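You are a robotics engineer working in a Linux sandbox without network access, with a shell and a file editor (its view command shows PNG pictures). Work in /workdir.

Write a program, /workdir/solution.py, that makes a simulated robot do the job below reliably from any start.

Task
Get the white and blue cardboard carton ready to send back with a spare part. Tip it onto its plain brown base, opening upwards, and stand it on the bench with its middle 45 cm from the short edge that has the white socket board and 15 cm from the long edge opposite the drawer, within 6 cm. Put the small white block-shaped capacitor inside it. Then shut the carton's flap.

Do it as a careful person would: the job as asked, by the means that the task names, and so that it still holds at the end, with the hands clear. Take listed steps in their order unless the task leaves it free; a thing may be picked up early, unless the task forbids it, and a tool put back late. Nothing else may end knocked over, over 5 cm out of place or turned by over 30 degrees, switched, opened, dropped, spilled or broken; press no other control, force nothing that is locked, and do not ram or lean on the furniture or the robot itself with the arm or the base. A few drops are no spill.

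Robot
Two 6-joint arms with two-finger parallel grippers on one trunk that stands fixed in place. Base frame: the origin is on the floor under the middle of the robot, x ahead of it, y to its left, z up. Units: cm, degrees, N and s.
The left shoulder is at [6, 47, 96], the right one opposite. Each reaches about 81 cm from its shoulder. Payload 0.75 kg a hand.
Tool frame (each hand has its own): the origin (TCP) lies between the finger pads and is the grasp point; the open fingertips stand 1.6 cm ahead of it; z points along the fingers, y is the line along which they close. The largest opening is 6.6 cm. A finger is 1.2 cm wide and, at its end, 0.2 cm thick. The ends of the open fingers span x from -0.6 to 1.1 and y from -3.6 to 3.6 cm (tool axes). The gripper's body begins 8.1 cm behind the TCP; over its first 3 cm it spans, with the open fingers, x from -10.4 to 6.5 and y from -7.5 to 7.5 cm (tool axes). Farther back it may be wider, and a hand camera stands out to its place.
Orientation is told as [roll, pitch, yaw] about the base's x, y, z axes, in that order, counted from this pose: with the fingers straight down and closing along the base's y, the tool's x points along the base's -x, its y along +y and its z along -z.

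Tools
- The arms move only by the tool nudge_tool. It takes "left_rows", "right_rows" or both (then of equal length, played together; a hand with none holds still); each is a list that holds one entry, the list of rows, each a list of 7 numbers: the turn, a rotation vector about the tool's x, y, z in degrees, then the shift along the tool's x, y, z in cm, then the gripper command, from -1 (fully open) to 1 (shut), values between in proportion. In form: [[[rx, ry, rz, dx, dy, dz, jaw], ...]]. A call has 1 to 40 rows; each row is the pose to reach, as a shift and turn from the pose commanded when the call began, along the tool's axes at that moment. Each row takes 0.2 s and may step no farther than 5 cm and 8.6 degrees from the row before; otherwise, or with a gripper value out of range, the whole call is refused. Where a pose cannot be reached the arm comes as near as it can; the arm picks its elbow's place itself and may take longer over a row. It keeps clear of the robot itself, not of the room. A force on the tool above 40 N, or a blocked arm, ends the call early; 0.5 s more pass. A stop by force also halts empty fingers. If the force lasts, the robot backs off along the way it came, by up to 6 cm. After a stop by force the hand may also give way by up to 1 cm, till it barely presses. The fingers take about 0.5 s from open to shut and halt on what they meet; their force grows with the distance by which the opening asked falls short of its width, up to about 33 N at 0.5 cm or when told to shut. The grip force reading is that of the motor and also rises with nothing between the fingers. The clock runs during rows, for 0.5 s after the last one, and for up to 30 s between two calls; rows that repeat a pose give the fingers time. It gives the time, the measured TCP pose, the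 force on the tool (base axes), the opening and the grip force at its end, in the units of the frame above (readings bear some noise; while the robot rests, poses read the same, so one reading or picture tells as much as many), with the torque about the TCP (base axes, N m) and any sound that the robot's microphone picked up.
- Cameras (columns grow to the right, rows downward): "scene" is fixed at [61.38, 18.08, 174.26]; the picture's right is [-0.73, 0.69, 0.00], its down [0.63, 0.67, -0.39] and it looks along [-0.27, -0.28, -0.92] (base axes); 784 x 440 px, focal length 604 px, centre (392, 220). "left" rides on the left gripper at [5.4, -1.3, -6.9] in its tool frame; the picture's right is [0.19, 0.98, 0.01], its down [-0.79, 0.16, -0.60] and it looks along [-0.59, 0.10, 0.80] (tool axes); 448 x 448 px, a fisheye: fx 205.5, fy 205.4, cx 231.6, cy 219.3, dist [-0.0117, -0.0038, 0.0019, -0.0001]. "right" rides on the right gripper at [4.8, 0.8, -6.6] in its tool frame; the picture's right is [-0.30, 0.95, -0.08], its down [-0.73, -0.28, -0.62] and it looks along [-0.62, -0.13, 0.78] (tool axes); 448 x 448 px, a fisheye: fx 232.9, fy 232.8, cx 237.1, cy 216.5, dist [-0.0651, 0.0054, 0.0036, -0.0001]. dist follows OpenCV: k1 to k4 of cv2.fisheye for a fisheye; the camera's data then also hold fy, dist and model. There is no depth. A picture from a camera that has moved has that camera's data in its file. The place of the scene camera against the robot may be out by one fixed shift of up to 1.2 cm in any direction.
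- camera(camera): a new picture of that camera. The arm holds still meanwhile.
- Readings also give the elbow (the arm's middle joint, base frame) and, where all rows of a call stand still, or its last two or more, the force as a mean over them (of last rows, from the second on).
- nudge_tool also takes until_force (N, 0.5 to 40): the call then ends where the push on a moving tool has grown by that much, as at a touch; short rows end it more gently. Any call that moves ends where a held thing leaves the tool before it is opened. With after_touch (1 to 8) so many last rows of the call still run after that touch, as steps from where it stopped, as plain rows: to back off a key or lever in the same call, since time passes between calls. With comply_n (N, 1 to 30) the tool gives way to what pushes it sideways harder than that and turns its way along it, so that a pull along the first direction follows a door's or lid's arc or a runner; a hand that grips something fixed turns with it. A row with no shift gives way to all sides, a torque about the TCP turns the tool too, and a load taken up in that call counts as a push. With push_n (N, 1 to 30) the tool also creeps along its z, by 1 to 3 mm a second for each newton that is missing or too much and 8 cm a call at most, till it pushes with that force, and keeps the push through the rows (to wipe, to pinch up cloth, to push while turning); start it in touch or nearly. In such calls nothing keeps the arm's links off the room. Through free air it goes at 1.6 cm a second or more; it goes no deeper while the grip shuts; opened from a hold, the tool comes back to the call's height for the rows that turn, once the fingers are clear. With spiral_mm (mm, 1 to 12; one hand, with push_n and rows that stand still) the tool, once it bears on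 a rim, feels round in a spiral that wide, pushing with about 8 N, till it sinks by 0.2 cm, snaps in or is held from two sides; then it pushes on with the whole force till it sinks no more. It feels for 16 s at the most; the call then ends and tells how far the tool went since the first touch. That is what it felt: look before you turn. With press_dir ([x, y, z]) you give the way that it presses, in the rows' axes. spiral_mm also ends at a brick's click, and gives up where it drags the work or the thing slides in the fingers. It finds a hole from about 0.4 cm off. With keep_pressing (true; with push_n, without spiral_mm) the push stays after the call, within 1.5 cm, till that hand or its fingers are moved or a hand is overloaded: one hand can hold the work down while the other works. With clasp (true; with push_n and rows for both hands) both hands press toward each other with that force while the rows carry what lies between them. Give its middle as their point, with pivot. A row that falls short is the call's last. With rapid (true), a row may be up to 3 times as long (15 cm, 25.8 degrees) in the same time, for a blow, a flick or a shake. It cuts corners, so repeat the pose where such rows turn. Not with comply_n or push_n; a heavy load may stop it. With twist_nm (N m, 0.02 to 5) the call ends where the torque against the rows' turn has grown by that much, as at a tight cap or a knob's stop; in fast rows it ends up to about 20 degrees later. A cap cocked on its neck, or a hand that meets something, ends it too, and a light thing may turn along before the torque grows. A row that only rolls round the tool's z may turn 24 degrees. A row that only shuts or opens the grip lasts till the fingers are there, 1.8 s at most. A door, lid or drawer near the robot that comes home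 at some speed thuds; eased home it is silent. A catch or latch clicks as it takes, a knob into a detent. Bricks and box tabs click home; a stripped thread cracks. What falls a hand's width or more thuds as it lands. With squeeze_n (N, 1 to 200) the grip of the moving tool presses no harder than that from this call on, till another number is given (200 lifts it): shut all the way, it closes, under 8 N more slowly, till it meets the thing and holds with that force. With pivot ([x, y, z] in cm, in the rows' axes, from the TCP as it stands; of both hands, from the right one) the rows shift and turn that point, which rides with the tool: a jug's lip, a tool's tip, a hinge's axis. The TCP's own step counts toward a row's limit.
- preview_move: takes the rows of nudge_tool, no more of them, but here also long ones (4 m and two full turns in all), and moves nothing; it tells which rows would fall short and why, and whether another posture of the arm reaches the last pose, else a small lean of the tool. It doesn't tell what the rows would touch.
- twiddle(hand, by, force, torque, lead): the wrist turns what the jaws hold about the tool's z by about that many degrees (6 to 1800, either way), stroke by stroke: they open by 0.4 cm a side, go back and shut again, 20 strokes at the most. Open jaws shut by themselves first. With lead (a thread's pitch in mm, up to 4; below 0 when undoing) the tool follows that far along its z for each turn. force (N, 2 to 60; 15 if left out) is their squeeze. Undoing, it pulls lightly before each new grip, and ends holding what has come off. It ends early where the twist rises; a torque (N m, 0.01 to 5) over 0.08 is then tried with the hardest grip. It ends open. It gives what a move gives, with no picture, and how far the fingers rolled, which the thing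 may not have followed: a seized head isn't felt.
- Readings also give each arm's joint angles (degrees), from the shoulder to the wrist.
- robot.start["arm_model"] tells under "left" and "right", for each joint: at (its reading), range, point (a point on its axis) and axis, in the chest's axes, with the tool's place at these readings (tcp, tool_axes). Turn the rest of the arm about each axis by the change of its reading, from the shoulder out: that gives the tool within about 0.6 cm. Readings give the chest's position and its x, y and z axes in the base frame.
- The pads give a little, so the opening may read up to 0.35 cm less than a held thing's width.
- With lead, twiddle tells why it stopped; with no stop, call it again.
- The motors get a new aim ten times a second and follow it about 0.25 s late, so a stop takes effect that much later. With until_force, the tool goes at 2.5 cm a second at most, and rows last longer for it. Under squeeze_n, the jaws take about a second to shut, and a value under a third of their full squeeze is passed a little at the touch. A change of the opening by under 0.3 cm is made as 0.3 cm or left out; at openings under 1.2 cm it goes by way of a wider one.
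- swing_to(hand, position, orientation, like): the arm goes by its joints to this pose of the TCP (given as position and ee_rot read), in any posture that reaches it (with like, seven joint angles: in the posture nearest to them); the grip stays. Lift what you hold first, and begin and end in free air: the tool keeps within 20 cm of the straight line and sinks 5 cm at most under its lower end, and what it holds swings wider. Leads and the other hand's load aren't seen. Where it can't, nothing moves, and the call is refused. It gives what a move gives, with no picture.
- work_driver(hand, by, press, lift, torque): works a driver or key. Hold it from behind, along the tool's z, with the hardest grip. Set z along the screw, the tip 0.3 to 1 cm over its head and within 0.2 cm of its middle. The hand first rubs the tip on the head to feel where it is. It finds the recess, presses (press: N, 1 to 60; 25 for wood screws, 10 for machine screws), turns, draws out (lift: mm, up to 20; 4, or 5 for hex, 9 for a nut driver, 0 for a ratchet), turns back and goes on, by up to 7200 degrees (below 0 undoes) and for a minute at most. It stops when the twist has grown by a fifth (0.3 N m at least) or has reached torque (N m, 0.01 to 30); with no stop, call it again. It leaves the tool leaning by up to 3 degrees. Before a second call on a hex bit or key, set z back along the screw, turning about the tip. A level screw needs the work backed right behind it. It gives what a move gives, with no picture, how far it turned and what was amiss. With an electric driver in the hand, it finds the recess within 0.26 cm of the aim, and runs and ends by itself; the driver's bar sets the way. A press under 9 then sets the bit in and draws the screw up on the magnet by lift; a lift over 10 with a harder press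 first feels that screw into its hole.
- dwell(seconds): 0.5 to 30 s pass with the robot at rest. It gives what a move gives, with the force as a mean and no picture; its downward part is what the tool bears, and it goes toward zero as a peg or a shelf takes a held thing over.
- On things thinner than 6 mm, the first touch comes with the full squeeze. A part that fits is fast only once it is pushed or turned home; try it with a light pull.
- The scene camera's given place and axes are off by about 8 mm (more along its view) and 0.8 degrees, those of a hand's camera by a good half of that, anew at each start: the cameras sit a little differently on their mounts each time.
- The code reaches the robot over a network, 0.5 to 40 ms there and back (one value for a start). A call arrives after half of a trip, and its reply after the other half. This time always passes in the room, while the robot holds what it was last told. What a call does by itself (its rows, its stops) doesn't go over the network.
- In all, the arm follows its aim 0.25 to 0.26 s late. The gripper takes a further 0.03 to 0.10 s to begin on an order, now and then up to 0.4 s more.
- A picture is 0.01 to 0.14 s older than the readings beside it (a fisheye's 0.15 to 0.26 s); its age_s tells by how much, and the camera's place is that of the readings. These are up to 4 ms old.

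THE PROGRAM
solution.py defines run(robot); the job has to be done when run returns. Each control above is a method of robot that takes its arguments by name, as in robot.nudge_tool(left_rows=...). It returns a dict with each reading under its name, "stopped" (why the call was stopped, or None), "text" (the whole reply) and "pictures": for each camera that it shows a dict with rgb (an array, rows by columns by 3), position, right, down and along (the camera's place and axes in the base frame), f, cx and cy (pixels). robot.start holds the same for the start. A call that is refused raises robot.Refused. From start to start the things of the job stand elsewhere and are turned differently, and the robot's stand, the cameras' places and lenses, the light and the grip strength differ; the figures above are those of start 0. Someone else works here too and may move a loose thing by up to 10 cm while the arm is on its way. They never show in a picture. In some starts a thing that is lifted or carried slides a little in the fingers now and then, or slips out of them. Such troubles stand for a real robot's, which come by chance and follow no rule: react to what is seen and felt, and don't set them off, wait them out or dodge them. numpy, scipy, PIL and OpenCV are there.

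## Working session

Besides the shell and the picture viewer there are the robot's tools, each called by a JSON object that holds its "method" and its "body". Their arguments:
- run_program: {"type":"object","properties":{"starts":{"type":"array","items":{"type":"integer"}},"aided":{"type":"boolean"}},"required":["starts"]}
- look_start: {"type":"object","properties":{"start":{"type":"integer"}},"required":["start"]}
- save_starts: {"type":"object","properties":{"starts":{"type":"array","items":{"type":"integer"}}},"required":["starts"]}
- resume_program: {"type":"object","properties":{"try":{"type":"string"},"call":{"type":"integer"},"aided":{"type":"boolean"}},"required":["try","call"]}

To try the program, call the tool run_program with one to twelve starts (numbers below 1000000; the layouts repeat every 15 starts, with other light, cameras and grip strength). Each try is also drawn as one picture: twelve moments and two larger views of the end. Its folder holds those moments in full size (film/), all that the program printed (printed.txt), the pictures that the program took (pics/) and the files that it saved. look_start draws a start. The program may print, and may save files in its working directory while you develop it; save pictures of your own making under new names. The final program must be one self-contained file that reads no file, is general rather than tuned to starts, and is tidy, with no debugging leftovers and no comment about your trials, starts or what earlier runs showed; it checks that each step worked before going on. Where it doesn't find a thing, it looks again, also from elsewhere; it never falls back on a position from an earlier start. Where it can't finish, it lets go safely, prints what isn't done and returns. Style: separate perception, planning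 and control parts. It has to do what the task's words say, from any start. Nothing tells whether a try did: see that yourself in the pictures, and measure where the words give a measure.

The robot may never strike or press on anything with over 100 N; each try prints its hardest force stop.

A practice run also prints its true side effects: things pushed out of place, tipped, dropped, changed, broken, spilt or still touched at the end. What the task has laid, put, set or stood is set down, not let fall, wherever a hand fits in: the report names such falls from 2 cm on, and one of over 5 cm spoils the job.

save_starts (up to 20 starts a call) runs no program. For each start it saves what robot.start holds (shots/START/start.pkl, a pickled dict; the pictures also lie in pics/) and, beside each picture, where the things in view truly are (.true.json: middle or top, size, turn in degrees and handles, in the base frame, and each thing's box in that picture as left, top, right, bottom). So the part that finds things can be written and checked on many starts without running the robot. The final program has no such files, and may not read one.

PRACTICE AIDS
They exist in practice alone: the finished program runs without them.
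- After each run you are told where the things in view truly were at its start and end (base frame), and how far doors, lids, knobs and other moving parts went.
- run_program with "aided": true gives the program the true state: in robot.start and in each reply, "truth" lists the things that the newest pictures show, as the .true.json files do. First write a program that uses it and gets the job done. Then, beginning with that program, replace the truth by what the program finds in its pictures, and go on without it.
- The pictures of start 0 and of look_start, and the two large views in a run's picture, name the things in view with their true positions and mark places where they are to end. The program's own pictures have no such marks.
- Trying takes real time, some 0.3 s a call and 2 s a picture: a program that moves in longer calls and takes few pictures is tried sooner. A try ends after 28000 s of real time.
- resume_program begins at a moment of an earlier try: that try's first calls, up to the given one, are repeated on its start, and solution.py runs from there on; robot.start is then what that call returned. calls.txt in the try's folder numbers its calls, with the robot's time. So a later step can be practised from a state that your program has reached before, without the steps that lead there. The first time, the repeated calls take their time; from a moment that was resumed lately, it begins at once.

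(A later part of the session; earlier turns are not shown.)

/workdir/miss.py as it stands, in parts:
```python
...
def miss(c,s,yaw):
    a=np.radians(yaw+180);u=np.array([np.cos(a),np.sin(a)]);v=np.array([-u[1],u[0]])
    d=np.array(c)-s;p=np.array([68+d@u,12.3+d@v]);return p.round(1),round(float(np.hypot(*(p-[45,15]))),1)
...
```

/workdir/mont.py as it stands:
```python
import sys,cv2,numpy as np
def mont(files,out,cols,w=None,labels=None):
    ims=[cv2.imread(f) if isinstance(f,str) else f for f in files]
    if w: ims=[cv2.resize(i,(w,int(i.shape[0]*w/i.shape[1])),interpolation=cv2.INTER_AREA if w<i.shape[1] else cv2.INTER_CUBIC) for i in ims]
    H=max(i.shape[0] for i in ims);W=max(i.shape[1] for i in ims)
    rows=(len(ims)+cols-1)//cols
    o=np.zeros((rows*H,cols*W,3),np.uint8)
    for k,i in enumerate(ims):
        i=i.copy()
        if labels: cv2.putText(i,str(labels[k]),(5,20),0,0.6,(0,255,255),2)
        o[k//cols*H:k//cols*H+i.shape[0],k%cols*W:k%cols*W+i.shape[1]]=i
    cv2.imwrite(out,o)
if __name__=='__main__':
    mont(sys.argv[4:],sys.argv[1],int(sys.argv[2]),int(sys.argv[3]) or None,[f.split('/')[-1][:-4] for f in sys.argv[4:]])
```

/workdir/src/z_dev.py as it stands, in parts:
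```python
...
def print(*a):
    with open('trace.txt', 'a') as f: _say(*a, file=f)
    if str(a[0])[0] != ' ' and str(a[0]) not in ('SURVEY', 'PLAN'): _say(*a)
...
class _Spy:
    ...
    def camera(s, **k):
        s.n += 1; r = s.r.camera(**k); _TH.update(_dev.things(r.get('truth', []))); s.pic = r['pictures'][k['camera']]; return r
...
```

```bash
cd /workdir && cat miss.py inside.py tr.sh; python - <<'E'
from miss import miss
for n,c,s,y in [(4000,(40.2,-19.7),(43.6,-41.4),95),(4001,(67.1,-16.6),(82,-29.9),138),(4002,(48.2,-20.8),(50.4,-43.1),96),(4003,(57.4,52.5),(73.2,38.5),141),(4004,(63.4,-22.3),(76.8,-39.6),130),(4005,(64.2,-14.3),(81.7,-27.5),141),(4006,(38.7,-57.8),(39.4,-78.4),95),(4007,(64.2,-16.4),(80,-31.6),135),(4008,(65.2,-19.6),(81.4,-34.5),136),(4009,(44.1,-15),(44.9,-38.9),91),(4010,(64.3,-17.7),(80.5,-36),134),(4011,(62.4,-12.6),(80.6,-25.5),141)]:
    print(n, miss(c,s,y))
E
ls runs/055_start4001 runs/055_start4001/pics | head -120; cat runs/055_start4001/printed.txt
```

```text
import numpy as np,sys
def miss(c,s,yaw):
    a=np.radians(yaw+180);u=np.array([np.cos(a),np.sin(a)]);v=np.array([-u[1],u[0]])
    d=np.array(c)-s;p=np.array([68+d@u,12.3+d@v]);return p.round(1),round(float(np.hypot(*(p-[45,15]))),1)
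if __name__=='__main__':
  for n,c,s,y in [(2000,(64.8,-20.3),(80.5,-36),134),(2001,(45.8,-26.4),(46.3,-49.1),96),(2002,(38.7,-58.9),(39.6,-80.7),94),(2003,(63.8,-16.6),(79,-34.1),135),(2004,(65.6,-16.6),(82.5,-31.4),136),(2005,(50.1,-18.7),(53.6,-40.6),95),(2006,(64.9,-16),(82,-29.9),138),(2007,(48,-19.5),(50.4,-43.1),96),(2008,(44.9,-22.2),(45.7,-43.1),96),(2009,(62.9,-15.2),(77.4,-32.5),130),(2010,(63.7,-14.1),(81.7,-27.5),141),(2011,(37.8,-20.8),(41.1,-43.1),95)]: print(n,*miss(c,s,y))
import sys,glob,json,cv2,numpy as np
from mont import mont
NN=4;ims=[];lab=[]
for a in sys.argv[1:]:
    run,x,y,z=a.split(',');p=np.array([x,y,z],float);r,s=run.split('_')
    fs=sorted(glob.glob(f'runs/{r}_start{s}/pics/*_scene.png'))[-NN:]
    for f in fs:
        j=json.load(open(f[:-3]+'json'));d=p-j['position'];u=j['cx']+j['f']*(d@j['right'])/(d@j['along']);v=j['cy']+j['f']*(d@j['down'])/(d@j['along'])
        im=cv2.getRectSubPix(cv2.imread(f),(130,130),(u,v));ims.append(im);lab.append(s if f==fs[0] else '')
mont(ims,'v/a.png',12,130,lab)
#!/bin/bash
# usage: tr.sh 018_16 from to [all]
f=runs/${1/_/_start}/trace.txt
if [ -z "$4" ]; then grep -vE '^ +[0-9]+ ' $f; else cat $f; fi | sed -E 's/ +/ /g; s/\[ /\[/g; s/ \]/\]/g' | cut -c1-200 | sed -n "${2:-1},${3:-200}p"
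4000 (array([46.1, 10.8]), 4.3)
4001 (array([48. , 12.2]), 4.1)
4002 (array([45.6, 12.4]), 2.6)
4003 (array([46.9, 13.2]), 2.6)
4004 (array([46.1, 13.2]), 2.2)
4005 (array([46.1, 11.5]), 3.6)
4006 (array([47.4, 13.4]), 2.9)
4007 (array([46.1, 11.9]), 3.3)
4008 (array([46. , 11.8]), 3.4)
4009 (array([44.1, 11.9]), 3.2)
4010 (array([43.6, 13.4]), 2.2)
4011 (array([45.7, 10.9]), 4.2)
runs/055_start4001:
calls.txt
film
film.png
pics
printed.txt
solution.py

runs/055_start4001/pics:
000_left.json
000_left.png
000_right.json
000_right.png
000_scene.json
000_scene.png
004_scene.json
004_scene.png
007_scene.json
007_scene.png
008_left.json
008_left.png
011_scene.json
011_scene.png
020_scene.json
020_scene.png
021_right.json
021_right.png
025_scene.json
025_scene.png
026_right.json
026_right.png
028_scene.json
028_scene.png
029_right.json
029_right.png
033_scene.json
033_scene.png
034_right.json
034_right.png
041_scene.json
041_scene.png
042_right.json
042_right.png
045_scene.json
045_scene.png
046_right.json
046_right.png
048_scene.json
048_scene.png
049_right.json
049_right.png
060_scene.json
060_scene.png
067_scene.json
067_scene.png
068_right.json
068_right.png
072_scene.json
072_scene.png
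073_right.json
073_right.png
075_scene.json
075_scene.png
076_right.json
076_right.png
087_scene.json
087_scene.png
091_right.json
091_right.png
093_right.json
093_right.png
100_right.json
100_right.png
103_scene.json
103_scene.png
108_scene.json
108_scene.png
109_right.json
109_right.png
113_scene.json
113_scene.png
114_right.json
114_right.png
116_scene.json
116_scene.png
117_right.json
117_right.png
119_scene.json
119_scene.png
120_right.json
120_right.png
125_scene.json
125_scene.png
126_right.json
126_right.png
128_scene.json
128_scene.png
129_right.json
129_right.png
131_scene.json
131_scene.png
132_right.json
132_right.png
144_scene.json
144_scene.png
147_scene.json
147_scene.png
148_right.json
148_right.png
149_right.json
149_right.png
151_right.json
151_right.png
175_scene.json
175_scene.png
176_right.json
176_right.png
179_scene.json
179_scene.png
180_right.json
Setback: the capacitor is not where it was seen.
The carton stands packed and shut at its place.
```

```bash
cd /workdir && cut -c1-220 runs/055_start4001/calls.txt | tail -90
```

```text
118 214.1 s nudge_tool
119 215.2 s nudge_tool
120 217.4 s nudge_tool
121 219.7 s nudge_tool
122 221.0 s nudge_tool
123 226.5 s nudge_tool
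124 226.5 s camera
125 234.8 s nudge_tool
126 237.0 s nudge_tool
127 237.0 s camera
128 237.2 s camera
129 237.5 s camera
130 241.2 s nudge_tool
131 241.2 s camera
132 243.4 s nudge_tool
133 245.0 s nudge_tool
134 246.1 s nudge_tool
135 247.2 s nudge_tool
136 248.3 s nudge_tool
137 249.4 s nudge_tool
138 250.5 s nudge_tool
139 251.6 s nudge_tool
140 252.7 s nudge_tool
141 253.6 s nudge_tool
142 254.5 s nudge_tool
143 255.4 s nudge_tool
144 256.3 s nudge_tool
145 257.2 s nudge_tool
146 258.1 s nudge_tool
147 260.4 s nudge_tool
148 263.2 s nudge_tool
149 264.8 s nudge_tool
150 271.2 s nudge_tool
151 272.8 s nudge_tool
152 273.9 s nudge_tool
153 273.9 s camera
154 274.0 s camera
155 275.9 s nudge_tool
156 277.9 s nudge_tool
157 277.9 s camera
158 278.1 s camera
159 279.7 s nudge_tool
160 281.2 s nudge_tool
161 282.3 s nudge_tool
162 283.4 s nudge_tool
163 284.6 s nudge_tool
164 286.3 s nudge_tool
165 289.0 s nudge_tool
166 289.0 s camera
167 289.2 s camera
168 294.9 s nudge_tool
169 294.9 s camera
170 300.6 s nudge_tool
171 305.7 s nudge_tool
172 309.0 s nudge_tool
173 310.1 s nudge_tool
174 310.1 s camera
175 310.2 s camera
176 311.7 s nudge_tool
177 312.8 s nudge_tool
178 314.7 s nudge_tool
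179 314.7 s camera
180 314.9 s camera
181 317.1 s nudge_tool
182 317.1 s camera
183 317.2 s camera
184 318.6 s nudge_tool
185 319.7 s nudge_tool
186 325.3 s nudge_tool
187 326.8 s nudge_tool
188 327.9 s nudge_tool
189 329.0 s nudge_tool
190 330.1 s nudge_tool
191 331.2 s nudge_tool
192 332.3 s nudge_tool
193 333.4 s nudge_tool
194 334.5 s nudge_tool
195 335.8 s nudge_tool
196 337.4 s nudge_tool
197 341.9 s nudge_tool
198 345.4 s nudge_tool
199 349.2 s nudge_tool
200 351.5 s nudge_tool
201 353.8 s nudge_tool
202 353.8 s camera
203 354.0 s camera
204 358.9 s nudge_tool
205 363.4 s nudge_tool
206 364.9 s nudge_tool
207 364.9 s camera
```

View /workdir/runs/055_start4001/film.png

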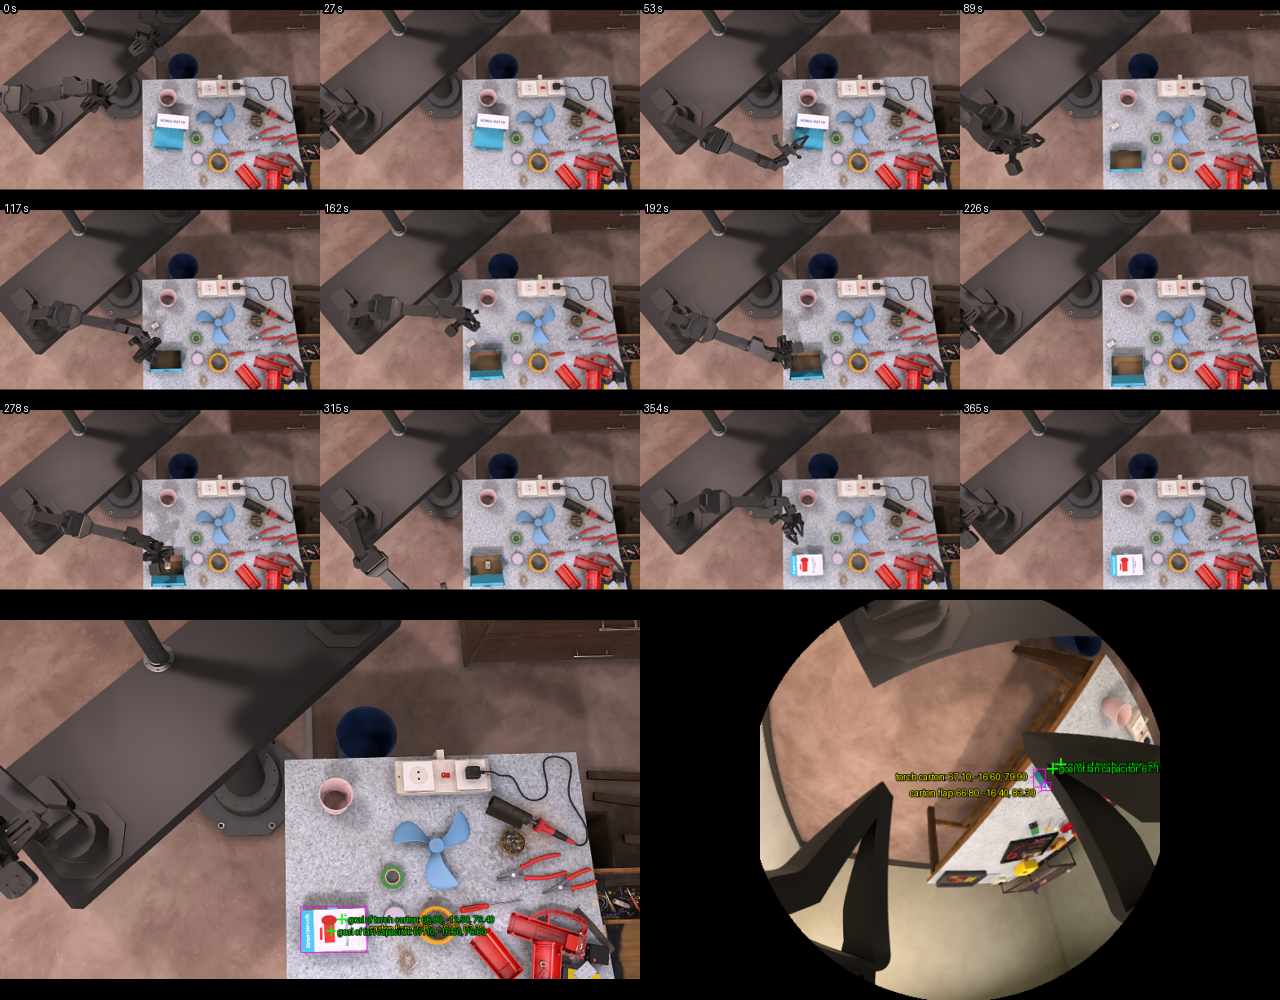

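```bash
cd /workdir && ls runs/055_start4001/pics/*.png | xargs -n1 basename | tail -32 | tr '\n' ' '; cat mont.py; cat zoom.py; grep -n "def \|^class " src/g_job.py src/f_*.py
```

```text
114_right.png 116_scene.png 117_right.png 119_scene.png 120_right.png 125_scene.png 126_right.png 128_scene.png 129_right.png 131_scene.png 132_right.png 144_scene.png 147_scene.png 148_right.png 149_right.png 151_right.png 175_scene.png 176_right.png 179_scene.png 180_right.png 188_scene.png 189_right.png 191_scene.png 196_scene.png 197_right.png 201_scene.png 202_right.png 204_scene.png 205_right.png 226_scene.png 227_right.png 231_scene.png import sys,cv2,numpy as np
def mont(files,out,cols,w=None,labels=None):
    ims=[cv2.imread(f) if isinstance(f,str) else f for f in files]
    if w: ims=[cv2.resize(i,(w,int(i.shape[0]*w/i.shape[1])),interpolation=cv2.INTER_AREA if w<i.shape[1] else cv2.INTER_CUBIC) for i in ims]
    H=max(i.shape[0] for i in ims);W=max(i.shape[1] for i in ims)
    rows=(len(ims)+cols-1)//cols
    o=np.zeros((rows*H,cols*W,3),np.uint8)
    for k,i in enumerate(ims):
        i=i.copy()
        if labels: cv2.putText(i,str(labels[k]),(5,20),0,0.6,(0,255,255),2)
        o[k//cols*H:k//cols*H+i.shape[0],k%cols*W:k%cols*W+i.shape[1]]=i
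    cv2.imwrite(out,o)
if __name__=='__main__':
    mont(sys.argv[4:],sys.argv[1],int(sys.argv[2]),int(sys.argv[3]) or None,[f.split('/')[-1][:-4] for f in sys.argv[4:]])
import sys,glob,json,cv2,numpy as np
from mont import mont
run,x,y,z,size=sys.argv[1].split(',');p=np.array([x,y,z],float);r,s=run.split('_');size=int(size)
ims=[];lab=[]
for k in sys.argv[2:]:
    f=glob.glob(f'runs/{r}_start{s}/pics/{int(k):03d}_*.png')[-1]
    im=cv2.imread(f)
    if 'scene' in f:
        j=json.load(open(f[:-3]+'json'));d=p-j['position'];u=j['cx']+j['f']*(d@j['right'])/(d@j['along']);v=j['cy']+j['f']*(d@j['down'])/(d@j['along'])
        im=cv2.getRectSubPix(im,(size,size),(u,v))
    ims.append(im);lab.append(k)
mont(ims,'v/a.png',min(4,len(ims)),380,lab)
src/g_job.py:7:def nearness_residuals(pose, expected, degrees, centimetres):
src/g_job.py:12:def flap_residual(carton, expected):
src/g_job.py:16:class Eyes:
src/g_job.py:19:    def __init__(self, robot, arms):
src/g_job.py:23:    def _picture(self, camera):
src/g_job.py:26:    def scene_view(self, focus=None):
src/g_job.py:32:    def hand_view(self, arm, focus=None):
src/g_job.py:38:    def track_carton(scene, view):
src/g_job.py:40:        def prior(carton, _):
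src/g_job.py:44:        def rating(carton):
src/g_job.py:58:    def refind_carton(self, scene, arm):
src/g_job.py:65:    def _refit(self, arm, expected, prior, focus, held=False):
src/g_job.py:68:        def residuals(carton, tool):
src/g_job.py:98:    def check_carton(self, scene, arm):
src/g_job.py:100:        def prior(carton, _):
src/g_job.py:111:    def check_hold(self, scene, arm, hold):
src/g_job.py:113:        def prior(carton, tool):
src/g_job.py:127:    def seek_capacitor(scene, view):
src/g_job.py:138:    def check_filling(self, scene, arm):
src/g_job.py:142:    def check_capacitor(self, scene, arm):
src/g_job.py:160:def affordable(plan, deed):
src/g_job.py:166:class Job:
src/g_job.py:172:    def __init__(self, robot):
src/g_job.py:181:    def do(self):
src/g_job.py:198:    def is_placed(self):
src/g_job.py:202:    def needs_room(self):
src/g_job.py:208:    def undone(self):
src/g_job.py:215:    def next_step(self):
src/g_job.py:228:    def clear_hands(self):
src/g_job.py:234:    def park(self, arms):
src/g_job.py:239:    def go(self, arm, posture, loaded=False):
src/g_job.py:246:    def travel(self, arm, pose, loaded=False):
src/g_job.py:252:    def hover_over(self, point, distance, slant=10.0, arm=None):
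src/g_job.py:262:    def approach_carton(self, planner, deed, opening):
src/g_job.py:275:    def close_in(self, arm, path):
src/g_job.py:294:    def search_carton(self, spots, height_doubt):
src/g_job.py:303:    def survey(self):
src/g_job.py:313:    def get_bearings(self):
src/g_job.py:337:    def stand_carton(self):
src/g_job.py:356:    def leave_carton(self, arm, hold):
src/g_job.py:363:    def give_up_carton(self, arm, hold):
src/g_job.py:376:    def slide_carton(self):
src/g_job.py:384:    def widen_flap(self):
src/g_job.py:394:    def fill_carton(self):
src/g_job.py:401:    def search_capacitor(self):
src/g_job.py:412:    def take_capacitor(self):
src/g_job.py:443:    def confirm_capacitor(self, arm):
src/g_job.py:454:    def expect_load(arm):
src/g_job.py:458:    def give_up_capacitor(self, arm, down):
src/g_job.py:465:    def lay_in(self, arm, load):
src/g_job.py:478:    def shut_flap(self):
src/g_job.py:490:def run(robot):
src/f_control.py:10:class Setback(Exception):
src/f_control.py:14:class Arm:
src/f_control.py:23:    def __init__(self, robot, side):
src/f_control.py:35:    def read_pose(self):
src/f_control.py:41:    def pose(self):
src/f_control.py:45:    def posture(self):
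src/f_control.py:49:    def opening(self):
src/f_control.py:53:    def is_loaded(self):
src/f_control.py:57:    def lost_load(self):
src/f_control.py:61:    def upward_force(self):
src/f_control.py:64:    def balls(self):
src/f_control.py:70:    def _play(self, commands, **settings):
src/f_control.py:85:    def _move(self, postures):
src/f_control.py:94:    def _paced(self, postures_at, pace):
src/f_control.py:107:    def swing(self, route, pace=FAST):
src/f_control.py:113:    def glide(self, poses, pace=STEADY):
src/f_control.py:115:        def postures(aims):
src/f_control.py:123:    def settle(self, pose, tries=2):
src/f_control.py:129:    def touch(self, pose, beyond, force=4.0):
src/f_control.py:138:    def ease_off(self):
src/f_control.py:146:    def grip(self, opening, squeeze=FULL_SQUEEZE):
src/f_control.py:152:    def pinch_card(self):
```

```bash
cd /workdir && cat src/g_job.py
```

```text
# ======================================================================================
# Keeping track of the scene
# ======================================================================================

def nearness_residuals(pose, expected, degrees, centimetres):
    rotation_vector, offset = difference(expected, pose)
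    return np.r_[rotation_vector / degrees, offset / centimetres]


def flap_residual(carton, expected):
    return (carton.flap - expected.flap) / 8.0


class Eyes:
    """Takes pictures and brings the scene and the arms' misreadings up to date."""

    def __init__(self, robot, arms):
        self.robot = robot
        self.arms = arms

    def _picture(self, camera):
        return self.robot.camera(camera=camera)["pictures"][camera]

    def scene_view(self, focus=None):
        view = View(self._picture("scene"), focus)
        for arm in self.arms:
            view.hide_behind(*arm.balls(), 1.5)
        return view

    def hand_view(self, arm, focus=None):
        view = View(self._picture(arm.side), focus, arm.pose @ arm.model.camera_mount)
        view.hide_behind(*arm.balls(), 0.6)
        return view

    @staticmethod
    def track_carton(scene, view):
        """The carton as the scene view shows it, or None."""
        def prior(carton, _):
            return np.r_[nearness_residuals(carton.pose, before.pose, 3.0, 1.5),
                         flap_residual(carton, before), resting_residuals(carton, scene.height)]

        def rating(carton):
            return agreement(view, carton)[0] - 0.001 * norm(carton.lean) - 0.015 * carton.stands_askew

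        before = replace(scene.carton, flap=likeliest_flap([view], scene.carton))
        carton, _ = fit_carton(before, [view], prior, (6, 5, 4, 3, 2, 2))
        if max(carton.flap, before.flap) < 9.0:         # so small a gap shows only from close by
            carton = replace(carton, flap=before.flap)
        found = find_carton(view, scene.height) if rating(carton) < 0.99 else None
        if (scene.bears(found) and rating(found) > rating(carton) + 0.01
                and edge_support(view, found) > 0.7 * edge_support(view, carton)):
            unchanged = replace(found, flap=scene.carton.flap)
            carton = unchanged if rating(unchanged) > rating(found) - 0.005 else found
        return carton if rating(carton) > 0.8 else None

    def refind_carton(self, scene, arm):
        """Finds a carton that has moved, if the cameras see it from where they are."""
        carton = (self.track_carton(scene, self.scene_view(scene.focus))
                  or find_carton(self.hand_view(arm, scene.focus), scene.height))
        if scene.bears(carton):
            scene.carton = carton

    def _refit(self, arm, expected, prior, focus, held=False):
        """Fits the carton, and if the hand's camera sees it well also the hand's pose, to new pictures.
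        Gives the carton, or None if it is not about where expected, and the views."""
        def residuals(carton, tool):
            tool = arm.pose if tool is None else tool
            return np.r_[prior(carton, tool), flap_residual(carton, expected),
                         nearness_residuals(tool, arm.pose, 3.0, 1.2)]

        views = far, near = self.scene_view(focus), self.hand_view(arm, focus)
        near.hide(lambda rays: expected.trace(near.eye, rays)[1] < 3.0)        # too near for the lens
        correction = turn_onto_carton(near, expected, 48)
        if held and agreement(far, expected)[0] < 0.9:      # the misreading has changed as the hand turned
            drift = inverse(turn_onto_carton(far, expected, 16))
            expected, correction = replace(expected, pose=drift @ expected.pose), drift @ correction
        near.pose = correction @ near.pose
        windows = (8, 8, 6, 5, 4, 3, 2, 2)
        carton, tool = fit_carton(expected, views, residuals, windows, correction @ arm.pose)
        flap = likeliest_flap(views, carton)
        if flap != carton.flap:
            expected = replace(expected, flap=flap)
            carton, tool = fit_carton(replace(carton, flap=flap), views, residuals, windows, tool)
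        (far_match, far_share), (near_match, near_share) = agreement(far, carton), agreement(near, carton)
        rotation_vector, offset = difference(arm.read_pose, tool)
        plausible = norm(rotation_vector) < 16 and norm(offset) < 7
        unmistakable = near_match > 0.9 and near_share > 0.3 and norm(origin(tool) - origin(arm.pose)) < 2.0
        if plausible and near_match > 0.8 and (far_match > 0.8 or far_share < 0.25 or unmistakable):
            arm.model.misreading = rotation_vector, offset
            return carton, views
        near.pose = arm.pose @ arm.model.camera_mount
        carton, _ = fit_carton(expected, [far], residuals, windows)
        far_match, far_share = agreement(far, carton)
        return (carton if far_match > 0.88 and far_share > 0.25 else None), views

    def check_carton(self, scene, arm):
        """Makes sure that the carton still rests where it was seen. Gives the views."""
        def prior(carton, _):
            return np.r_[nearness_residuals(carton.pose, before.pose, 2.0, 0.3),
                         resting_residuals(carton, scene.height)]

        before = scene.carton
        carton, views = self._refit(arm, before, prior, scene.focus)
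        scene.carton = carton or before
        if carton is None or norm(carton.centre - before.centre) > 1.5:
            raise Setback("the carton is not where it was seen")
        return views

    def check_hold(self, scene, arm, hold):
        """Makes sure that the carton hangs in the hand. Gives the tool's pose in the carton's frame."""
        def prior(carton, tool):
            rise = tool[2, 3] - arm.pose[2, 3]      # which the scene camera, from above, hardly shows
            return np.r_[nearness_residuals(carton.pose @ hold, tool, 5.0, 0.6), rise / 0.08]

        carton, _ = self._refit(arm, Carton(arm.pose @ inverse(hold), scene.carton.flap), prior, scene.focus, True)
        if carton is None:
            raise Setback("the carton is not in the hand")
        scene.carton = carton
        hold = inverse(carton.pose) @ arm.pose
        if apply(hold, FINGERTIP[None])[0, 2] > CARTON_HALF[2]:
            raise Setback("the carton has slid out of the fingers")
        return hold

    @staticmethod
    def seek_capacitor(scene, view):
        """Looks for the capacitor on the bench and, if it is not there, in the carton.
        While its last place is hidden, it is taken to lie there still."""
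        sighting = find_capacitor(view, scene.bench, scene.carton, scene.bench, (-4, -4), (72, 44), scene.ruled_out)
        if sighting.score > CERTAIN_SCORE:
            scene.capacitor = sighting.pose
        elif scene.capacitor is None or not hidden(view, scene.carton, capacitor_corners(scene.capacitor[None])).any():
            scene.capacitor = sighting.pose if sighting.score > LIKELY_SCORE and not view.is_close else None
        if scene.capacitor is None and view.is_close and scene.carton.tilt < 10:
            scene.filled = shows_filling(view, scene.carton)

    def check_filling(self, scene, arm):
        """Whether the hand's camera sees the capacitor in the carton."""
        return shows_filling(self.check_carton(scene, arm)[1], scene.carton)

    def check_capacitor(self, scene, arm):
        """Whether a close look finds the capacitor in its place. Its size there tells how high the hand truly is."""
        below = np.r_[origin(scene.capacitor)[:2], scene.height]
        view = self.hand_view(arm, below)
        sighting = find_capacitor(view, scene.bench, scene.carton, shift(below), (-8, -8), (8, 8),
                                  refine=gauge_capacitor)
        if sighting.score < CERTAIN_SCORE or norm((origin(sighting.pose) - below)[:2]) > 4.0:
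            return False
        error = capacitor_corners(sighting.pose)[:, 2].min() - scene.height
        scene.capacitor = raised(sighting.pose, -error)
        arm.model.misreading = difference(arm.read_pose, raised(arm.pose, -error))
        return True


# ======================================================================================
# The job
# ======================================================================================

def affordable(plan, deed):
    if plan.cost > AFFORDABLE:
        raise Setback(f"no safe way was found to {deed}")
    return plan


class Job:
    """Looks, does the first step that is still to be done, clears the hands and looks again."""

    MOST_STEPS = 20
    SHUT_FLAP = 5.0

    def __init__(self, robot):
        self.arms = {side: Arm(robot, side) for side in ("left", "right")}
        self.models = [arm.model for arm in self.arms.values()]
        self.eyes = Eyes(robot, list(self.arms.values()))
        self.scene = unexplored_scene(USUAL_BENCH_HEIGHT, Carton(shift(-100 * Z), 0.0))
        self.knows_bench = False
        self.has_made_room = False          # the carton was stood with the capacitor's present place in mind
        self.put_back = None                # how to set down what a hand holds, if its step breaks off

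    def do(self):
        """Gives a list of what could not be done."""
        for steps_left in range(self.MOST_STEPS, -3, -1):
            try:
                self.clear_hands()
                if not self.knows_bench and steps_left > 0:
                    self.get_bearings()
                    continue
                if self.knows_bench:
                    self.survey()
                if steps_left <= 0 or not self.undone():
                    break
                self.next_step()()
            except Setback as setback:
                print(f"Setback: {setback}.")
        return self.undone()

    def is_placed(self):
        scene = self.scene
        return self.knows_bench and scene.carton.tilt < 5.0 and scene.miss < (5.0 if scene.filled else 4.6)

    def needs_room(self):
        """Whether the capacitor has come to lie so near the carton that the carton had better be stood anew."""
        scene = self.scene
        return not self.has_made_room and all(hindrance(scene, model, scene.carton.pose[None])[0] > 1.5
                                              for model in reaching(self.models, scene.focus))

    def undone(self):
        filled = self.knows_bench and self.scene.filled
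        shut = self.knows_bench and self.scene.carton.flap < self.SHUT_FLAP
        return [lack for lack, done in (("the carton does not stand at its place", self.is_placed()),
                                        ("the capacitor is not in the carton", filled),
                                        ("the flap is not shut", shut)) if not done]

    def next_step(self):
        scene = self.scene
        upright, narrow = scene.carton.tilt < 5.0, scene.carton.flap < WIDE_FLAP - 8.0
        if self.is_placed() and onward_cost(scene, self.models) < AFFORDABLE and not self.needs_room():
            return self.shut_flap if scene.filled else self.widen_flap if narrow else self.fill_carton
        if upright and scene.carton.flap < 50.0:
            return self.slide_carton
        if upright and scene.carton.flap < 85.0 and plan_sweep(scene, self.models, WIDE_FLAP).cost < 2.5:
            return self.widen_flap
        return self.stand_carton

    # ---- Moving about ----

    def clear_hands(self):
        if self.put_back:
            self.put_back()
            self.put_back = None
        self.park(self.arms.values())

    def park(self, arms):
        for arm in arms:
            if np.abs(arm.posture - arm.model.PARKED).max() > 12.0:
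                self.go(arm, arm.model.PARKED)

    def go(self, arm, posture, loaded=False):
        clear = plan_escape(self.scene, arm.model, arm.pose, arm.opening)
        if clear is not None:
            arm.glide([clear], arm.SLOW)
        route = plan_route(self.scene, arm.model, arm.posture, posture, arm.opening, loaded)
        arm.swing(route, arm.STEADY if loaded else arm.FAST)

    def travel(self, arm, pose, loaded=False):
        self.park(other for other in self.arms.values() if other is not arm)
        model = arm.model
        posture = model.solve(model.within_reach(model.as_read(pose)))[0]
        self.go(arm, np.clip(posture, model.LOW, model.HIGH - 1), loaded)

    def hover_over(self, point, distance, slant=10.0, arm=None):
        """Brings a hand's camera to look at the point; that of a given arm looks from a new side. Gives the arm."""
        models = [arm.model] if arm else reaching(self.models, point)
        shunned = [origin(arm.pose @ arm.model.camera_mount)] if arm else []
        plan = affordable(plan_look(self.scene, models, point, distance, slant, shunned), "take a look")
        arm = self.arms[plan.model.side]
        self.travel(arm, plan.path[0])
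        arm.grip(FULL_OPENING)
        return arm

    def approach_carton(self, planner, deed, opening):
        """Plans a path and brings the tool to its first pose. Gives the arm and the plan."""
        scene = self.scene
        for _ in range(2):
            plan, planned_flap = affordable(planner(), deed), scene.carton.flap
            arm = self.arms[plan.model.side]
            arm.grip(opening)
            self.travel(arm, scene.carton.pose @ plan.path[0])
            self.close_in(arm, plan.path[:1])
            if abs(scene.carton.flap - planned_flap) < 4.0:
                break
        return arm, plan

    def close_in(self, arm, path):
        """Follows a path in the carton's frame and looks at the carton after each short stretch.
        If it has moved, the hand may be inside it, and so goes back by the very way it came."""
        scene, trail = self.scene, []
        try:
            for end in path:
                start = inverse(scene.carton.pose) @ arm.pose
                for part in (0.5, 1.0) if norm(origin(end) - origin(start)) > 7.5 else (1.0,):
                    trail.insert(0, arm.read_pose)
                    arm.settle(scene.carton.pose @ blend(start, end, part), tries=1)
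                    self.eyes.check_carton(scene, arm)
                arm.settle(scene.carton.pose @ end)
        except Setback:
            arm.glide(arm.model.as_seen(np.array(trail)), arm.SLOW)
            self.eyes.refind_carton(scene, arm)
            raise

    # ---- Looking ----

    def search_carton(self, spots, height_doubt):
        """Looks for the carton through a hand's camera, from high above one spot after the other."""
        for spot in spots:
            view = self.eyes.hand_view(self.hover_over(spot, 40.0), spot)
            carton = find_carton(view, self.scene.height, height_doubt)
            if self.scene.bears(carton):
                return carton
        raise Setback("the carton was not found")

    def survey(self):
        """Finds everything anew while the arms are out of the way."""
        scene = self.scene
        view = self.eyes.scene_view(scene.focus)
        scene.carton = (self.eyes.track_carton(scene, view)
                        or self.search_carton([scene.focus, *scene.lookouts], 0.15))
        scene.clutter.update(view, scene.carton)
        if not scene.filled:
            self.eyes.seek_capacitor(scene, view)

    def get_bearings(self):
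        """Finds the carton and the bench's edges; a hand looks round for what the scene camera misses."""
        ahead = np.array([[45.0, y, USUAL_BENCH_HEIGHT] for y in (0.0, -40.0, 40.0, 75.0, -75.0)])
        carton = find_carton(self.eyes.scene_view(), USUAL_BENCH_HEIGHT, 0.7) or self.search_carton(ahead, 0.7)
        self.scene = scene = unexplored_scene(carton.corners[:, 2].min(), carton)
        arm = self.hover_over(scene.focus, 36.0)
        views = list(self.eyes.check_carton(scene, arm))
        for model in self.models:       # most of the offset is the scene camera's, so it holds for both arms
            model.misreading = model.misreading[0], arm.model.misreading[1]
        bench = find_bench(views, scene.focus)
        for heading in range(0, 360, 90):
            if bench is not None and socket_board_share(views, bench) > 0.04:
                break
            aside = turn(Z, heading) @ (np.eye(4) if bench is None else bench @ turn(Z, 135.0))
            views.append(self.eyes.hand_view(self.hover_over(scene.focus + 14.0 * aside[:3, 0], 36.0), scene.focus))
            bench = find_bench(views, scene.focus)
        if bench is None:
            raise Setback("the bench's edges were not found")
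        scene.bench, scene.clutter, self.knows_bench = bench, Clutter(bench), True
        scene.clutter.update(views[1], scene.carton)
        self.eyes.seek_capacitor(scene, views[1])

    # ---- The steps ----

    def stand_carton(self):
        scene = self.scene
        arm, plan = self.approach_carton(lambda: plan_carry(scene, self.models), "carry the carton", WALL_OPENING)
        hold = plan.hold
        self.close_in(arm, plan.path[1::2])
        self.put_back = lambda: self.give_up_carton(arm, hold)
        arm.pinch_card()
        pinched = Carton(arm.pose @ inverse(hold), scene.carton.flap)
        arm.glide(carry_path(scene, pinched, plan.target)[:1] @ hold, arm.SLOW)
        hold = self.eyes.check_hold(scene, arm, hold)
        arm.glide(carry_path(scene, scene.carton, plan.target) @ hold)
        hold = self.eyes.check_hold(scene, arm, hold)
        arm.glide([raised(plan.target, 1.8) @ hold], arm.SLOW)
        hold = self.eyes.check_hold(scene, arm, hold)
        arm.touch(plan.target @ hold, 1.0)
        arm.grip(WALL_OPENING)
        self.has_made_room = True
        self.leave_carton(arm, hold)

    def leave_carton(self, arm, hold):
        """Draws the fingers off the wall that they have let go."""
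        scene, held = self.scene, arm.pose @ inverse(hold)
        self.put_back = None
        scene.carton = scene.lowered(replace(scene.carton, pose=held))
        arm.glide(held @ entry_path(hold)[1:2], arm.SLOW)

    def give_up_carton(self, arm, hold):
        """Sets the carton down where it is, if the hand still has it, and backs well away from it.
        Fingers that have lost it stay shut, so that they cannot hook it."""
        scene, holding = self.scene, not arm.lost_load
        with suppress(Setback):
            hold, holding = self.eyes.check_hold(scene, arm, hold), True
        if holding:
            arm.touch(scene.lowered(replace(scene.carton, pose=arm.pose @ inverse(hold))).pose @ hold, 1.0)
            arm.grip(WALL_OPENING)
        self.leave_carton(arm, hold)
        arm.glide([backed(arm.pose, HOVER)])
        self.eyes.refind_carton(scene, arm)

    def slide_carton(self):
        scene = self.scene
        arm, plan = self.approach_carton(lambda: plan_push(scene, self.models), "slide the carton to its place", 0.0)
        self.close_in(arm, plan.path[1:2])
        path = scene.carton.pose @ plan.path[2:]
        arm.glide(path, arm.SLOW)
        scene.carton = replace(scene.carton, pose=path[1] @ inverse(path[0]) @ scene.carton.pose)

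    def widen_flap(self):
        scene = self.scene
        arm, plan = self.approach_carton(lambda: plan_sweep(scene, self.models, WIDE_FLAP), "open the flap wider", 0.0)
        self.close_in(arm, plan.path[1:2])
        path = scene.carton.pose @ plan.path
        arm.glide(path[2:-1], arm.SLOW)
        scene.carton = replace(scene.carton, flap=WIDE_FLAP)
        arm.settle(path[-2])
        arm.glide(path[-1:])

    def fill_carton(self):
        scene, self.has_made_room = self.scene, False
        if scene.capacitor is None:
            self.search_capacitor()
        if not scene.filled:
            self.lay_in(*self.take_capacitor())

    def search_capacitor(self):
        """Looks over the bench, and into the carton, with a hand's camera."""
        scene = self.scene
        for spot in (scene.focus, *scene.lookouts):
            _, view = self.eyes.check_carton(scene, self.hover_over(spot, 28.0))
            self.eyes.seek_capacitor(scene, view)
            if scene.filled or scene.capacitor is not None:
                return
        scene.ruled_out = ()
        raise Setback("the capacitor was not found")

    def take_capacitor(self):
        """Gives the arm that holds the capacitor and the capacitor's pose in its hand."""
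        scene = self.scene
        pick = min((plan_pick(scene, model) for model in reaching(self.models, scene.focus)),
                   key=lambda option: option.cost + plan_drop(scene, option.model).cost)
        if pick.cost > AFFORDABLE:
            scene.rule_out_capacitor()
        arm = self.arms[affordable(pick, "take the capacitor").model.side]
        self.travel(arm, scene.capacitor @ pick.path[0])
        arm.grip(pick.opening)
        if scene.carton.distance(capacitor_corners(scene.capacitor)).min() < 6.0:
            self.eyes.check_carton(scene, arm)
        self.confirm_capacitor(arm)
        pick = affordable(plan_pick(scene, arm.model, arm.pose), "take the capacitor")
        arm.grip(pick.opening)
        arm.glide(scene.capacitor @ pick.path[:2])
        self.confirm_capacitor(arm)
        pick = affordable(plan_pick(scene, arm.model, arm.pose), "take the capacitor")
        _, above, down = scene.capacitor @ pick.path
        arm.grip(pick.opening)
        arm.glide([above], arm.SLOW)
        arm.settle(above)
        arm.touch(down, 0.8)
        arm.ease_off()
        self.put_back = lambda: self.give_up_capacitor(arm, down)
        arm.grip(0.0, arm.GENTLE_SQUEEZE)
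        load, scene.capacitor = inverse(down) @ scene.capacitor, None
        arm.glide([plan_lift(scene, arm.model, arm.pose)], arm.SLOW)
        self.expect_load(arm)
        return arm, load

    def confirm_capacitor(self, arm):
        """Makes sure that the capacitor lies under the hand. Glare can hide it, so a look from aside may follow."""
        scene, here = self.scene, arm.pose
        if self.eyes.check_capacitor(scene, arm):
            return
        if not self.eyes.check_capacitor(scene, self.hover_over(origin(scene.capacitor), 20.0, 20.0, arm)):
            scene.rule_out_capacitor()
            raise Setback("the capacitor is not where it was seen")
        self.travel(arm, backed(here, 5.0))

    @staticmethod
    def expect_load(arm):
        if not arm.is_loaded:
            raise Setback("the capacitor is not in the hand")

    def give_up_capacitor(self, arm, down):
        """Lays the capacitor back where it was taken, if the hand still has it."""
        if arm.is_loaded:
            self.travel(arm, raised(down, 4.0), loaded=True)
            arm.touch(down, 1.0)
        arm.grip(arm.opening + 2.0)

    def lay_in(self, arm, load):
        scene = self.scene
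        path = affordable(plan_drop(scene, arm.model, load, arm.opening), "reach into the carton").path
        self.travel(arm, scene.carton.pose @ path[0], loaded=True)
        self.close_in(arm, path[:2])
        self.expect_load(arm)
        arm.touch(scene.carton.pose @ path[2], 0.5)
        self.put_back = None
        arm.grip(arm.opening + RELEASE)
        arm.glide(scene.carton.pose @ path[1::-1], arm.SLOW)
        scene.filled = (self.eyes.check_filling(scene, arm)
                        or self.eyes.check_filling(scene, self.hover_over(scene.focus, 28.0, 5.0)))

    def shut_flap(self):
        scene = self.scene
        arm, plan = self.approach_carton(lambda: plan_sweep(scene, self.models, 0.0), "shut the flap", 0.0)
        self.close_in(arm, plan.path[1:2])
        path = scene.carton.pose @ plan.path
        arm.glide(path[2:-2], arm.SLOW)
        scene.carton = replace(scene.carton, flap=0.0)
        arm.touch(path[-2], 2.0, force=6.0)
        arm.glide(path[-1:])
        self.eyes.check_carton(scene, self.hover_over(scene.carton.centre, 25.0, 45.0, arm))


def run(robot):
    undone = Job(robot).do()
    print("Not done: " + "; ".join(undone) + "." if undone else "The carton stands packed and shut at its place.")
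```

```bash
cd /workdir && python zoom.py 055_4001,63,-14,78,150 144 148 149 151 175 176 179 180 188 189 191 197; cat src/f_control.py
```

```text
# ======================================================================================
# Control
# ======================================================================================

SHOULDER = np.eye(6)[1]     # the joint that lowers the arm


class Setback(Exception):
    """A step went wrong; a fresh look and another try may mend it."""


class Arm:
    """Moves one arm. Its methods take tool poses as the scene camera sees them."""

    MOST_ROWS, MOST_TURN = 40, 100.0        # in one call
    FAST, STEADY, SLOW = (3.3, 6.5), (1.5, 4.0), (0.8, 3.0)     # cm and degrees a row
    SHOULDER_DRAG = 1.0                     # degrees by which friction holds the shoulder back as it rises or sinks
    TOUCH_STEP = 0.3
    FULL_SQUEEZE, GENTLE_SQUEEZE = 200.0, 12.0

    def __init__(self, robot, side):
        self.robot = robot
        self.side = side
        self.readings = robot.start
        self.command = self.read_pose
        self.jaw = -1.0
        self.drag = 0.0
        shoulder = (np.array(robot.start["chest position"])
                    + np.array(robot.start["arm_model"][side]["point"][1]) @ np.array(robot.start["chest axes"]))
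        self.model = ArmModel(side, shoulder, inverse(self.read_pose) @ camera_pose(robot.start["pictures"][side]))

    @property
    def read_pose(self):
        roll, pitch, yaw = self.readings[self.side + "_ee_rot"]
        orientation = turn(Z, yaw) @ turn(Y, pitch) @ turn(X, roll) @ POINTING_DOWN
        return shift(self.readings[self.side + "_position"]) @ orientation

    @property
    def pose(self):
        return self.model.as_seen(self.read_pose)

    @property
    def posture(self):
        return self.model.posture(self.readings)

    @property
    def opening(self):
        return self.readings[self.side + "_width"]

    @property
    def is_loaded(self):
        return self.jaw == 1.0 and self.opening > 1.0

    @property
    def lost_load(self):
        return "left the tool" in (self.readings["stopped"] or "")

    @property
    def upward_force(self):
        return self.readings[self.side + "_force"][2]

    def balls(self):
        """Centres and radii of balls that fill the arm and the hand as they stand."""
        links, link_radii = self.model.arm_balls(self.posture)
        hand, hand_radii = self.model.hand_balls(self.opening)
        return np.vstack([links, apply(self.pose, hand)]), np.r_[link_radii, hand_radii]

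    def _play(self, commands, **settings):
        while len(commands):
            rotation_vectors, offsets = difference(np.eye(4), inverse(self.command) @ commands[:self.MOST_ROWS])
            count = max(int(np.cumprod(norm(rotation_vectors) < self.MOST_TURN).sum()), 1)
            rows = np.column_stack([rotation_vectors, offsets, np.full(len(offsets), self.jaw)])[:count]
            try:
                self.readings = self.robot.nudge_tool(**{self.side + "_rows": [rows.tolist()]}, **settings)
            except self.robot.Refused as refusal:
                raise Setback(f"a move was refused: {refusal}") from refusal
            self.command, commands = commands[count - 1], commands[count:]
            rotation_vector, offset = difference(self.read_pose, self.command)
            if self.readings["stopped"] or norm(offset) > 4.5 or norm(rotation_vector) > 12.0:
                self.command, self.drag = self.read_pose, 0.0
                raise Setback(self.readings["stopped"] or "the arm fell short of its aim")

    def _move(self, postures):
        """Plays postures that begin with the present command, with a lead that makes up for the shoulder's drag."""
        drags = [self.drag]
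        for step in np.diff(postures[:, 1]):
            drags.append(np.clip(drags[-1] + np.clip(8 * step, -0.8, 0.8), -self.SHOULDER_DRAG, self.SHOULDER_DRAG))
        postures[:, 1] += np.array(drags) - self.drag
        self.drag = drags[-1]
        self._play(self.model.tool_pose(np.vstack([postures[1:], postures[-1]])))

    def _paced(self, postures_at, pace):
        """Postures along a way from fraction 0 to 1, with the tool's steps no longer than the pace allows."""
        count = 2
        while count < 600:
            postures = postures_at(np.linspace(0.0, 1.0, count + 1)[:, None])
            poses = self.model.tool_pose(postures)
            rotation_vectors, offsets = difference(poses[:-1], poses[1:])
            excess = max(norm(offsets).max() / pace[0], norm(rotation_vectors).max() / pace[1])
            if excess <= 1.0:
                return postures[1:]
            count = max(count + 1, int(count * excess))
        raise Setback("the arm cannot follow that way smoothly")

    def swing(self, route, pace=FAST):
        """Goes through postures by turning the joints evenly."""
        route = [self.model.solve(self.command)[0], *(route + self.drag * SHOULDER)]
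        self._move(np.vstack([route[0]] + [self._paced(lambda fraction: a + (b - a) * fraction, pace)
                                           for a, b in zip(route, route[1:]) if np.abs(b - a).max() > 0.01]))

    def glide(self, poses, pace=STEADY):
        """Goes through poses on straight lines. The commands lead by as much as the soft joints now trail."""
        def postures(aims):
            return self.model.solve(np.array([self.model.within_reach(aim) for aim in aims]))[0]

        lead = difference(self.read_pose, self.command)
        aims = [self.command] + [nudged(self.model.as_read(pose), *lead) for pose in poses]
        self._move(np.vstack([postures(aims[:1])] + [self._paced(lambda fraction: postures(blend(a, b, fraction)), pace)
                                                     for a, b in zip(aims, aims[1:])]))

    def settle(self, pose, tries=2):
        """Goes slowly to a pose nearby, and works off what friction leaves between the tool and it."""
        for _ in range(tries):
            if norm(origin(pose) - origin(self.pose)) > 0.35:
                self.glide([pose], self.SLOW)

    def touch(self, pose, beyond, force=4.0):
        """Steps down to the pose, and at most `beyond` farther, till something bears that much more than friction."""
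        self.glide([raised(pose, min(1.0, self.pose[2, 3] - pose[2, 3] - self.TOUCH_STEP))], self.SLOW)
        friction = np.clip(self.upward_force, 4.0, 13.0)
        for _ in range(12):
            if self.upward_force > friction + force or self.pose[2, 3] < pose[2, 3] - beyond:
                break
            self.glide([raised(self.pose, -self.TOUCH_STEP)], self.SLOW)

    def ease_off(self):
        """Raises the shoulder's aim till the tool just lifts from what it has touched."""
        height = self.pose[2, 3]
        for _ in range(8):
            if self.pose[2, 3] < height + 0.08:
                self.drag = max(self.drag - 0.5, -self.SHOULDER_DRAG)
                self._play(self.model.tool_pose(np.array([self.model.solve(self.command)[0] - 0.5 * SHOULDER] * 2)))

    def grip(self, opening, squeeze=FULL_SQUEEZE):
        jaw = 1.0 - 2.0 * min(opening / FULL_OPENING, 1.0)
        if jaw != self.jaw:
            self.jaw = jaw
            self._play(np.array([self.command] * 3), squeeze_n=squeeze)

    def pinch_card(self):
        """Shuts the fingers by steps, so that they whip the card round less."""
        for opening in (0.7, 0.3):
            with suppress(Setback):         # the robot takes card that turns between the pads for lost
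                self.grip(opening)
        self.grip(0.0)
```

View /workdir/v/a.png

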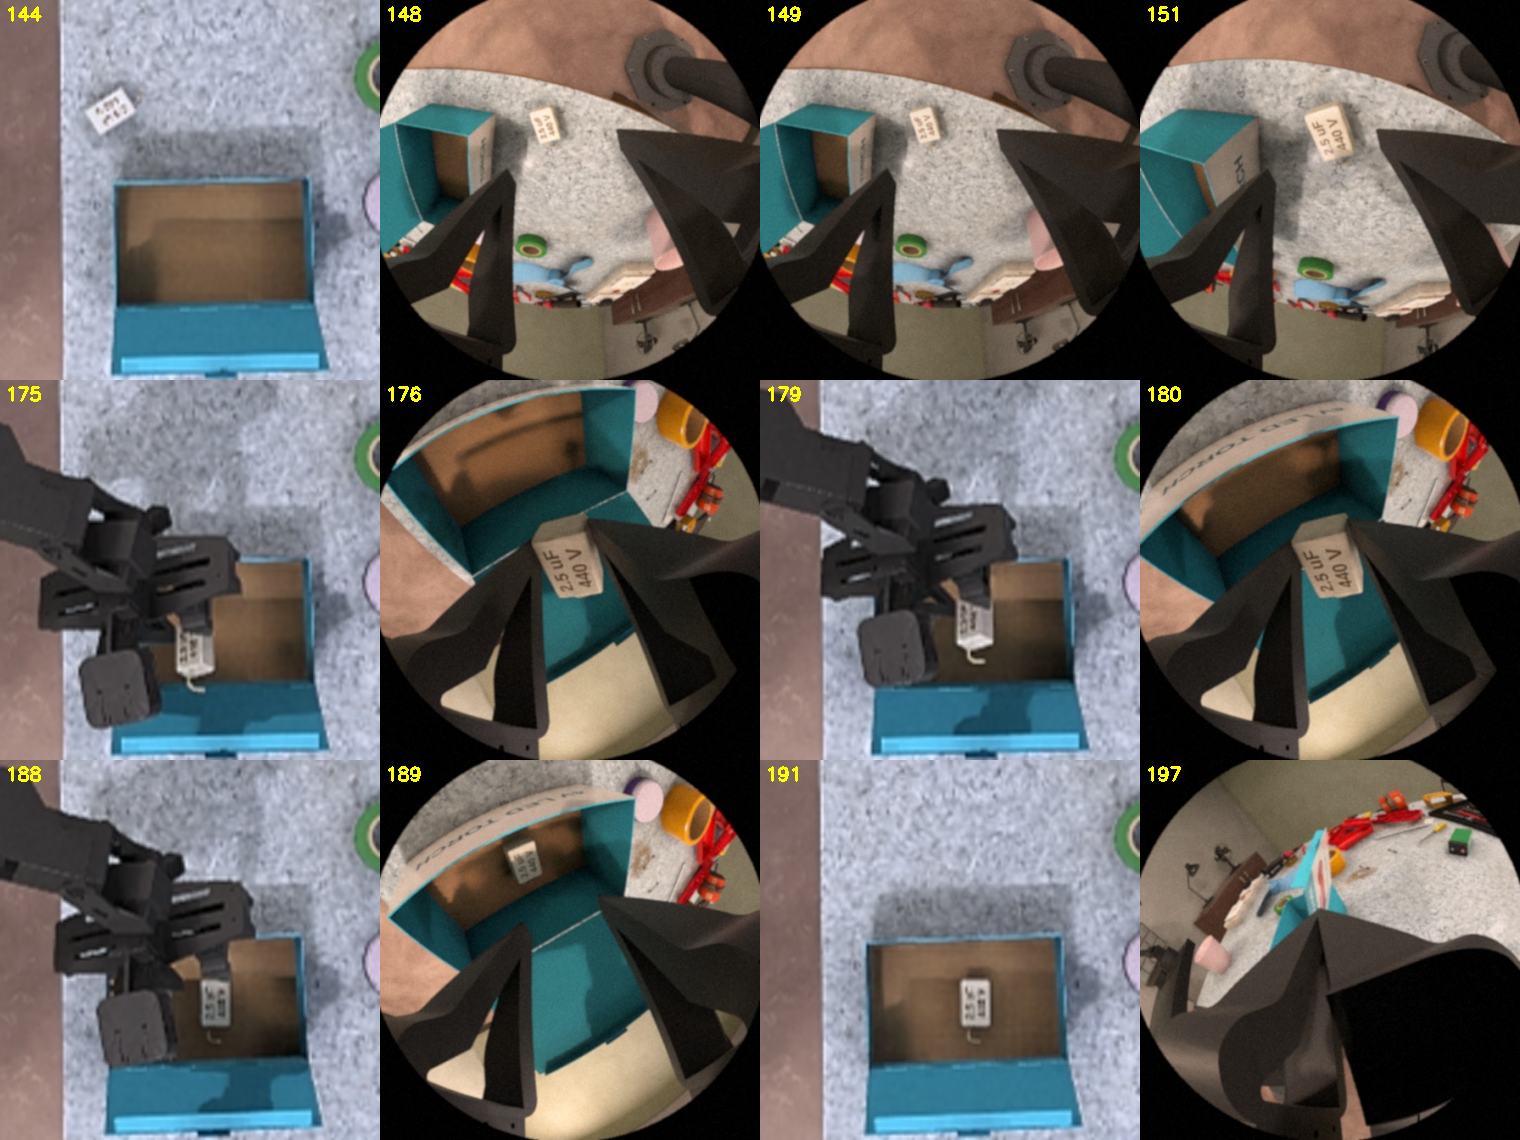

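```bash
cd /workdir && cat > solution.py <<'E'
def run(robot):
    s = robot.start
    print({k: s[k] for k in ("right_position", "right_ee_rot", "right_force", "right_width", "stopped")})
    for c in ("scene", "right"):
        r = robot.camera(camera=c)
        for t in (r["truth"] if isinstance(r["truth"], list) else [r["truth"]]):
            if "capac" in str(t)[:80] or "carton" in str(t)[:80]:
                print(c, str(t)[:300])
E
```

```text
(no output)
```

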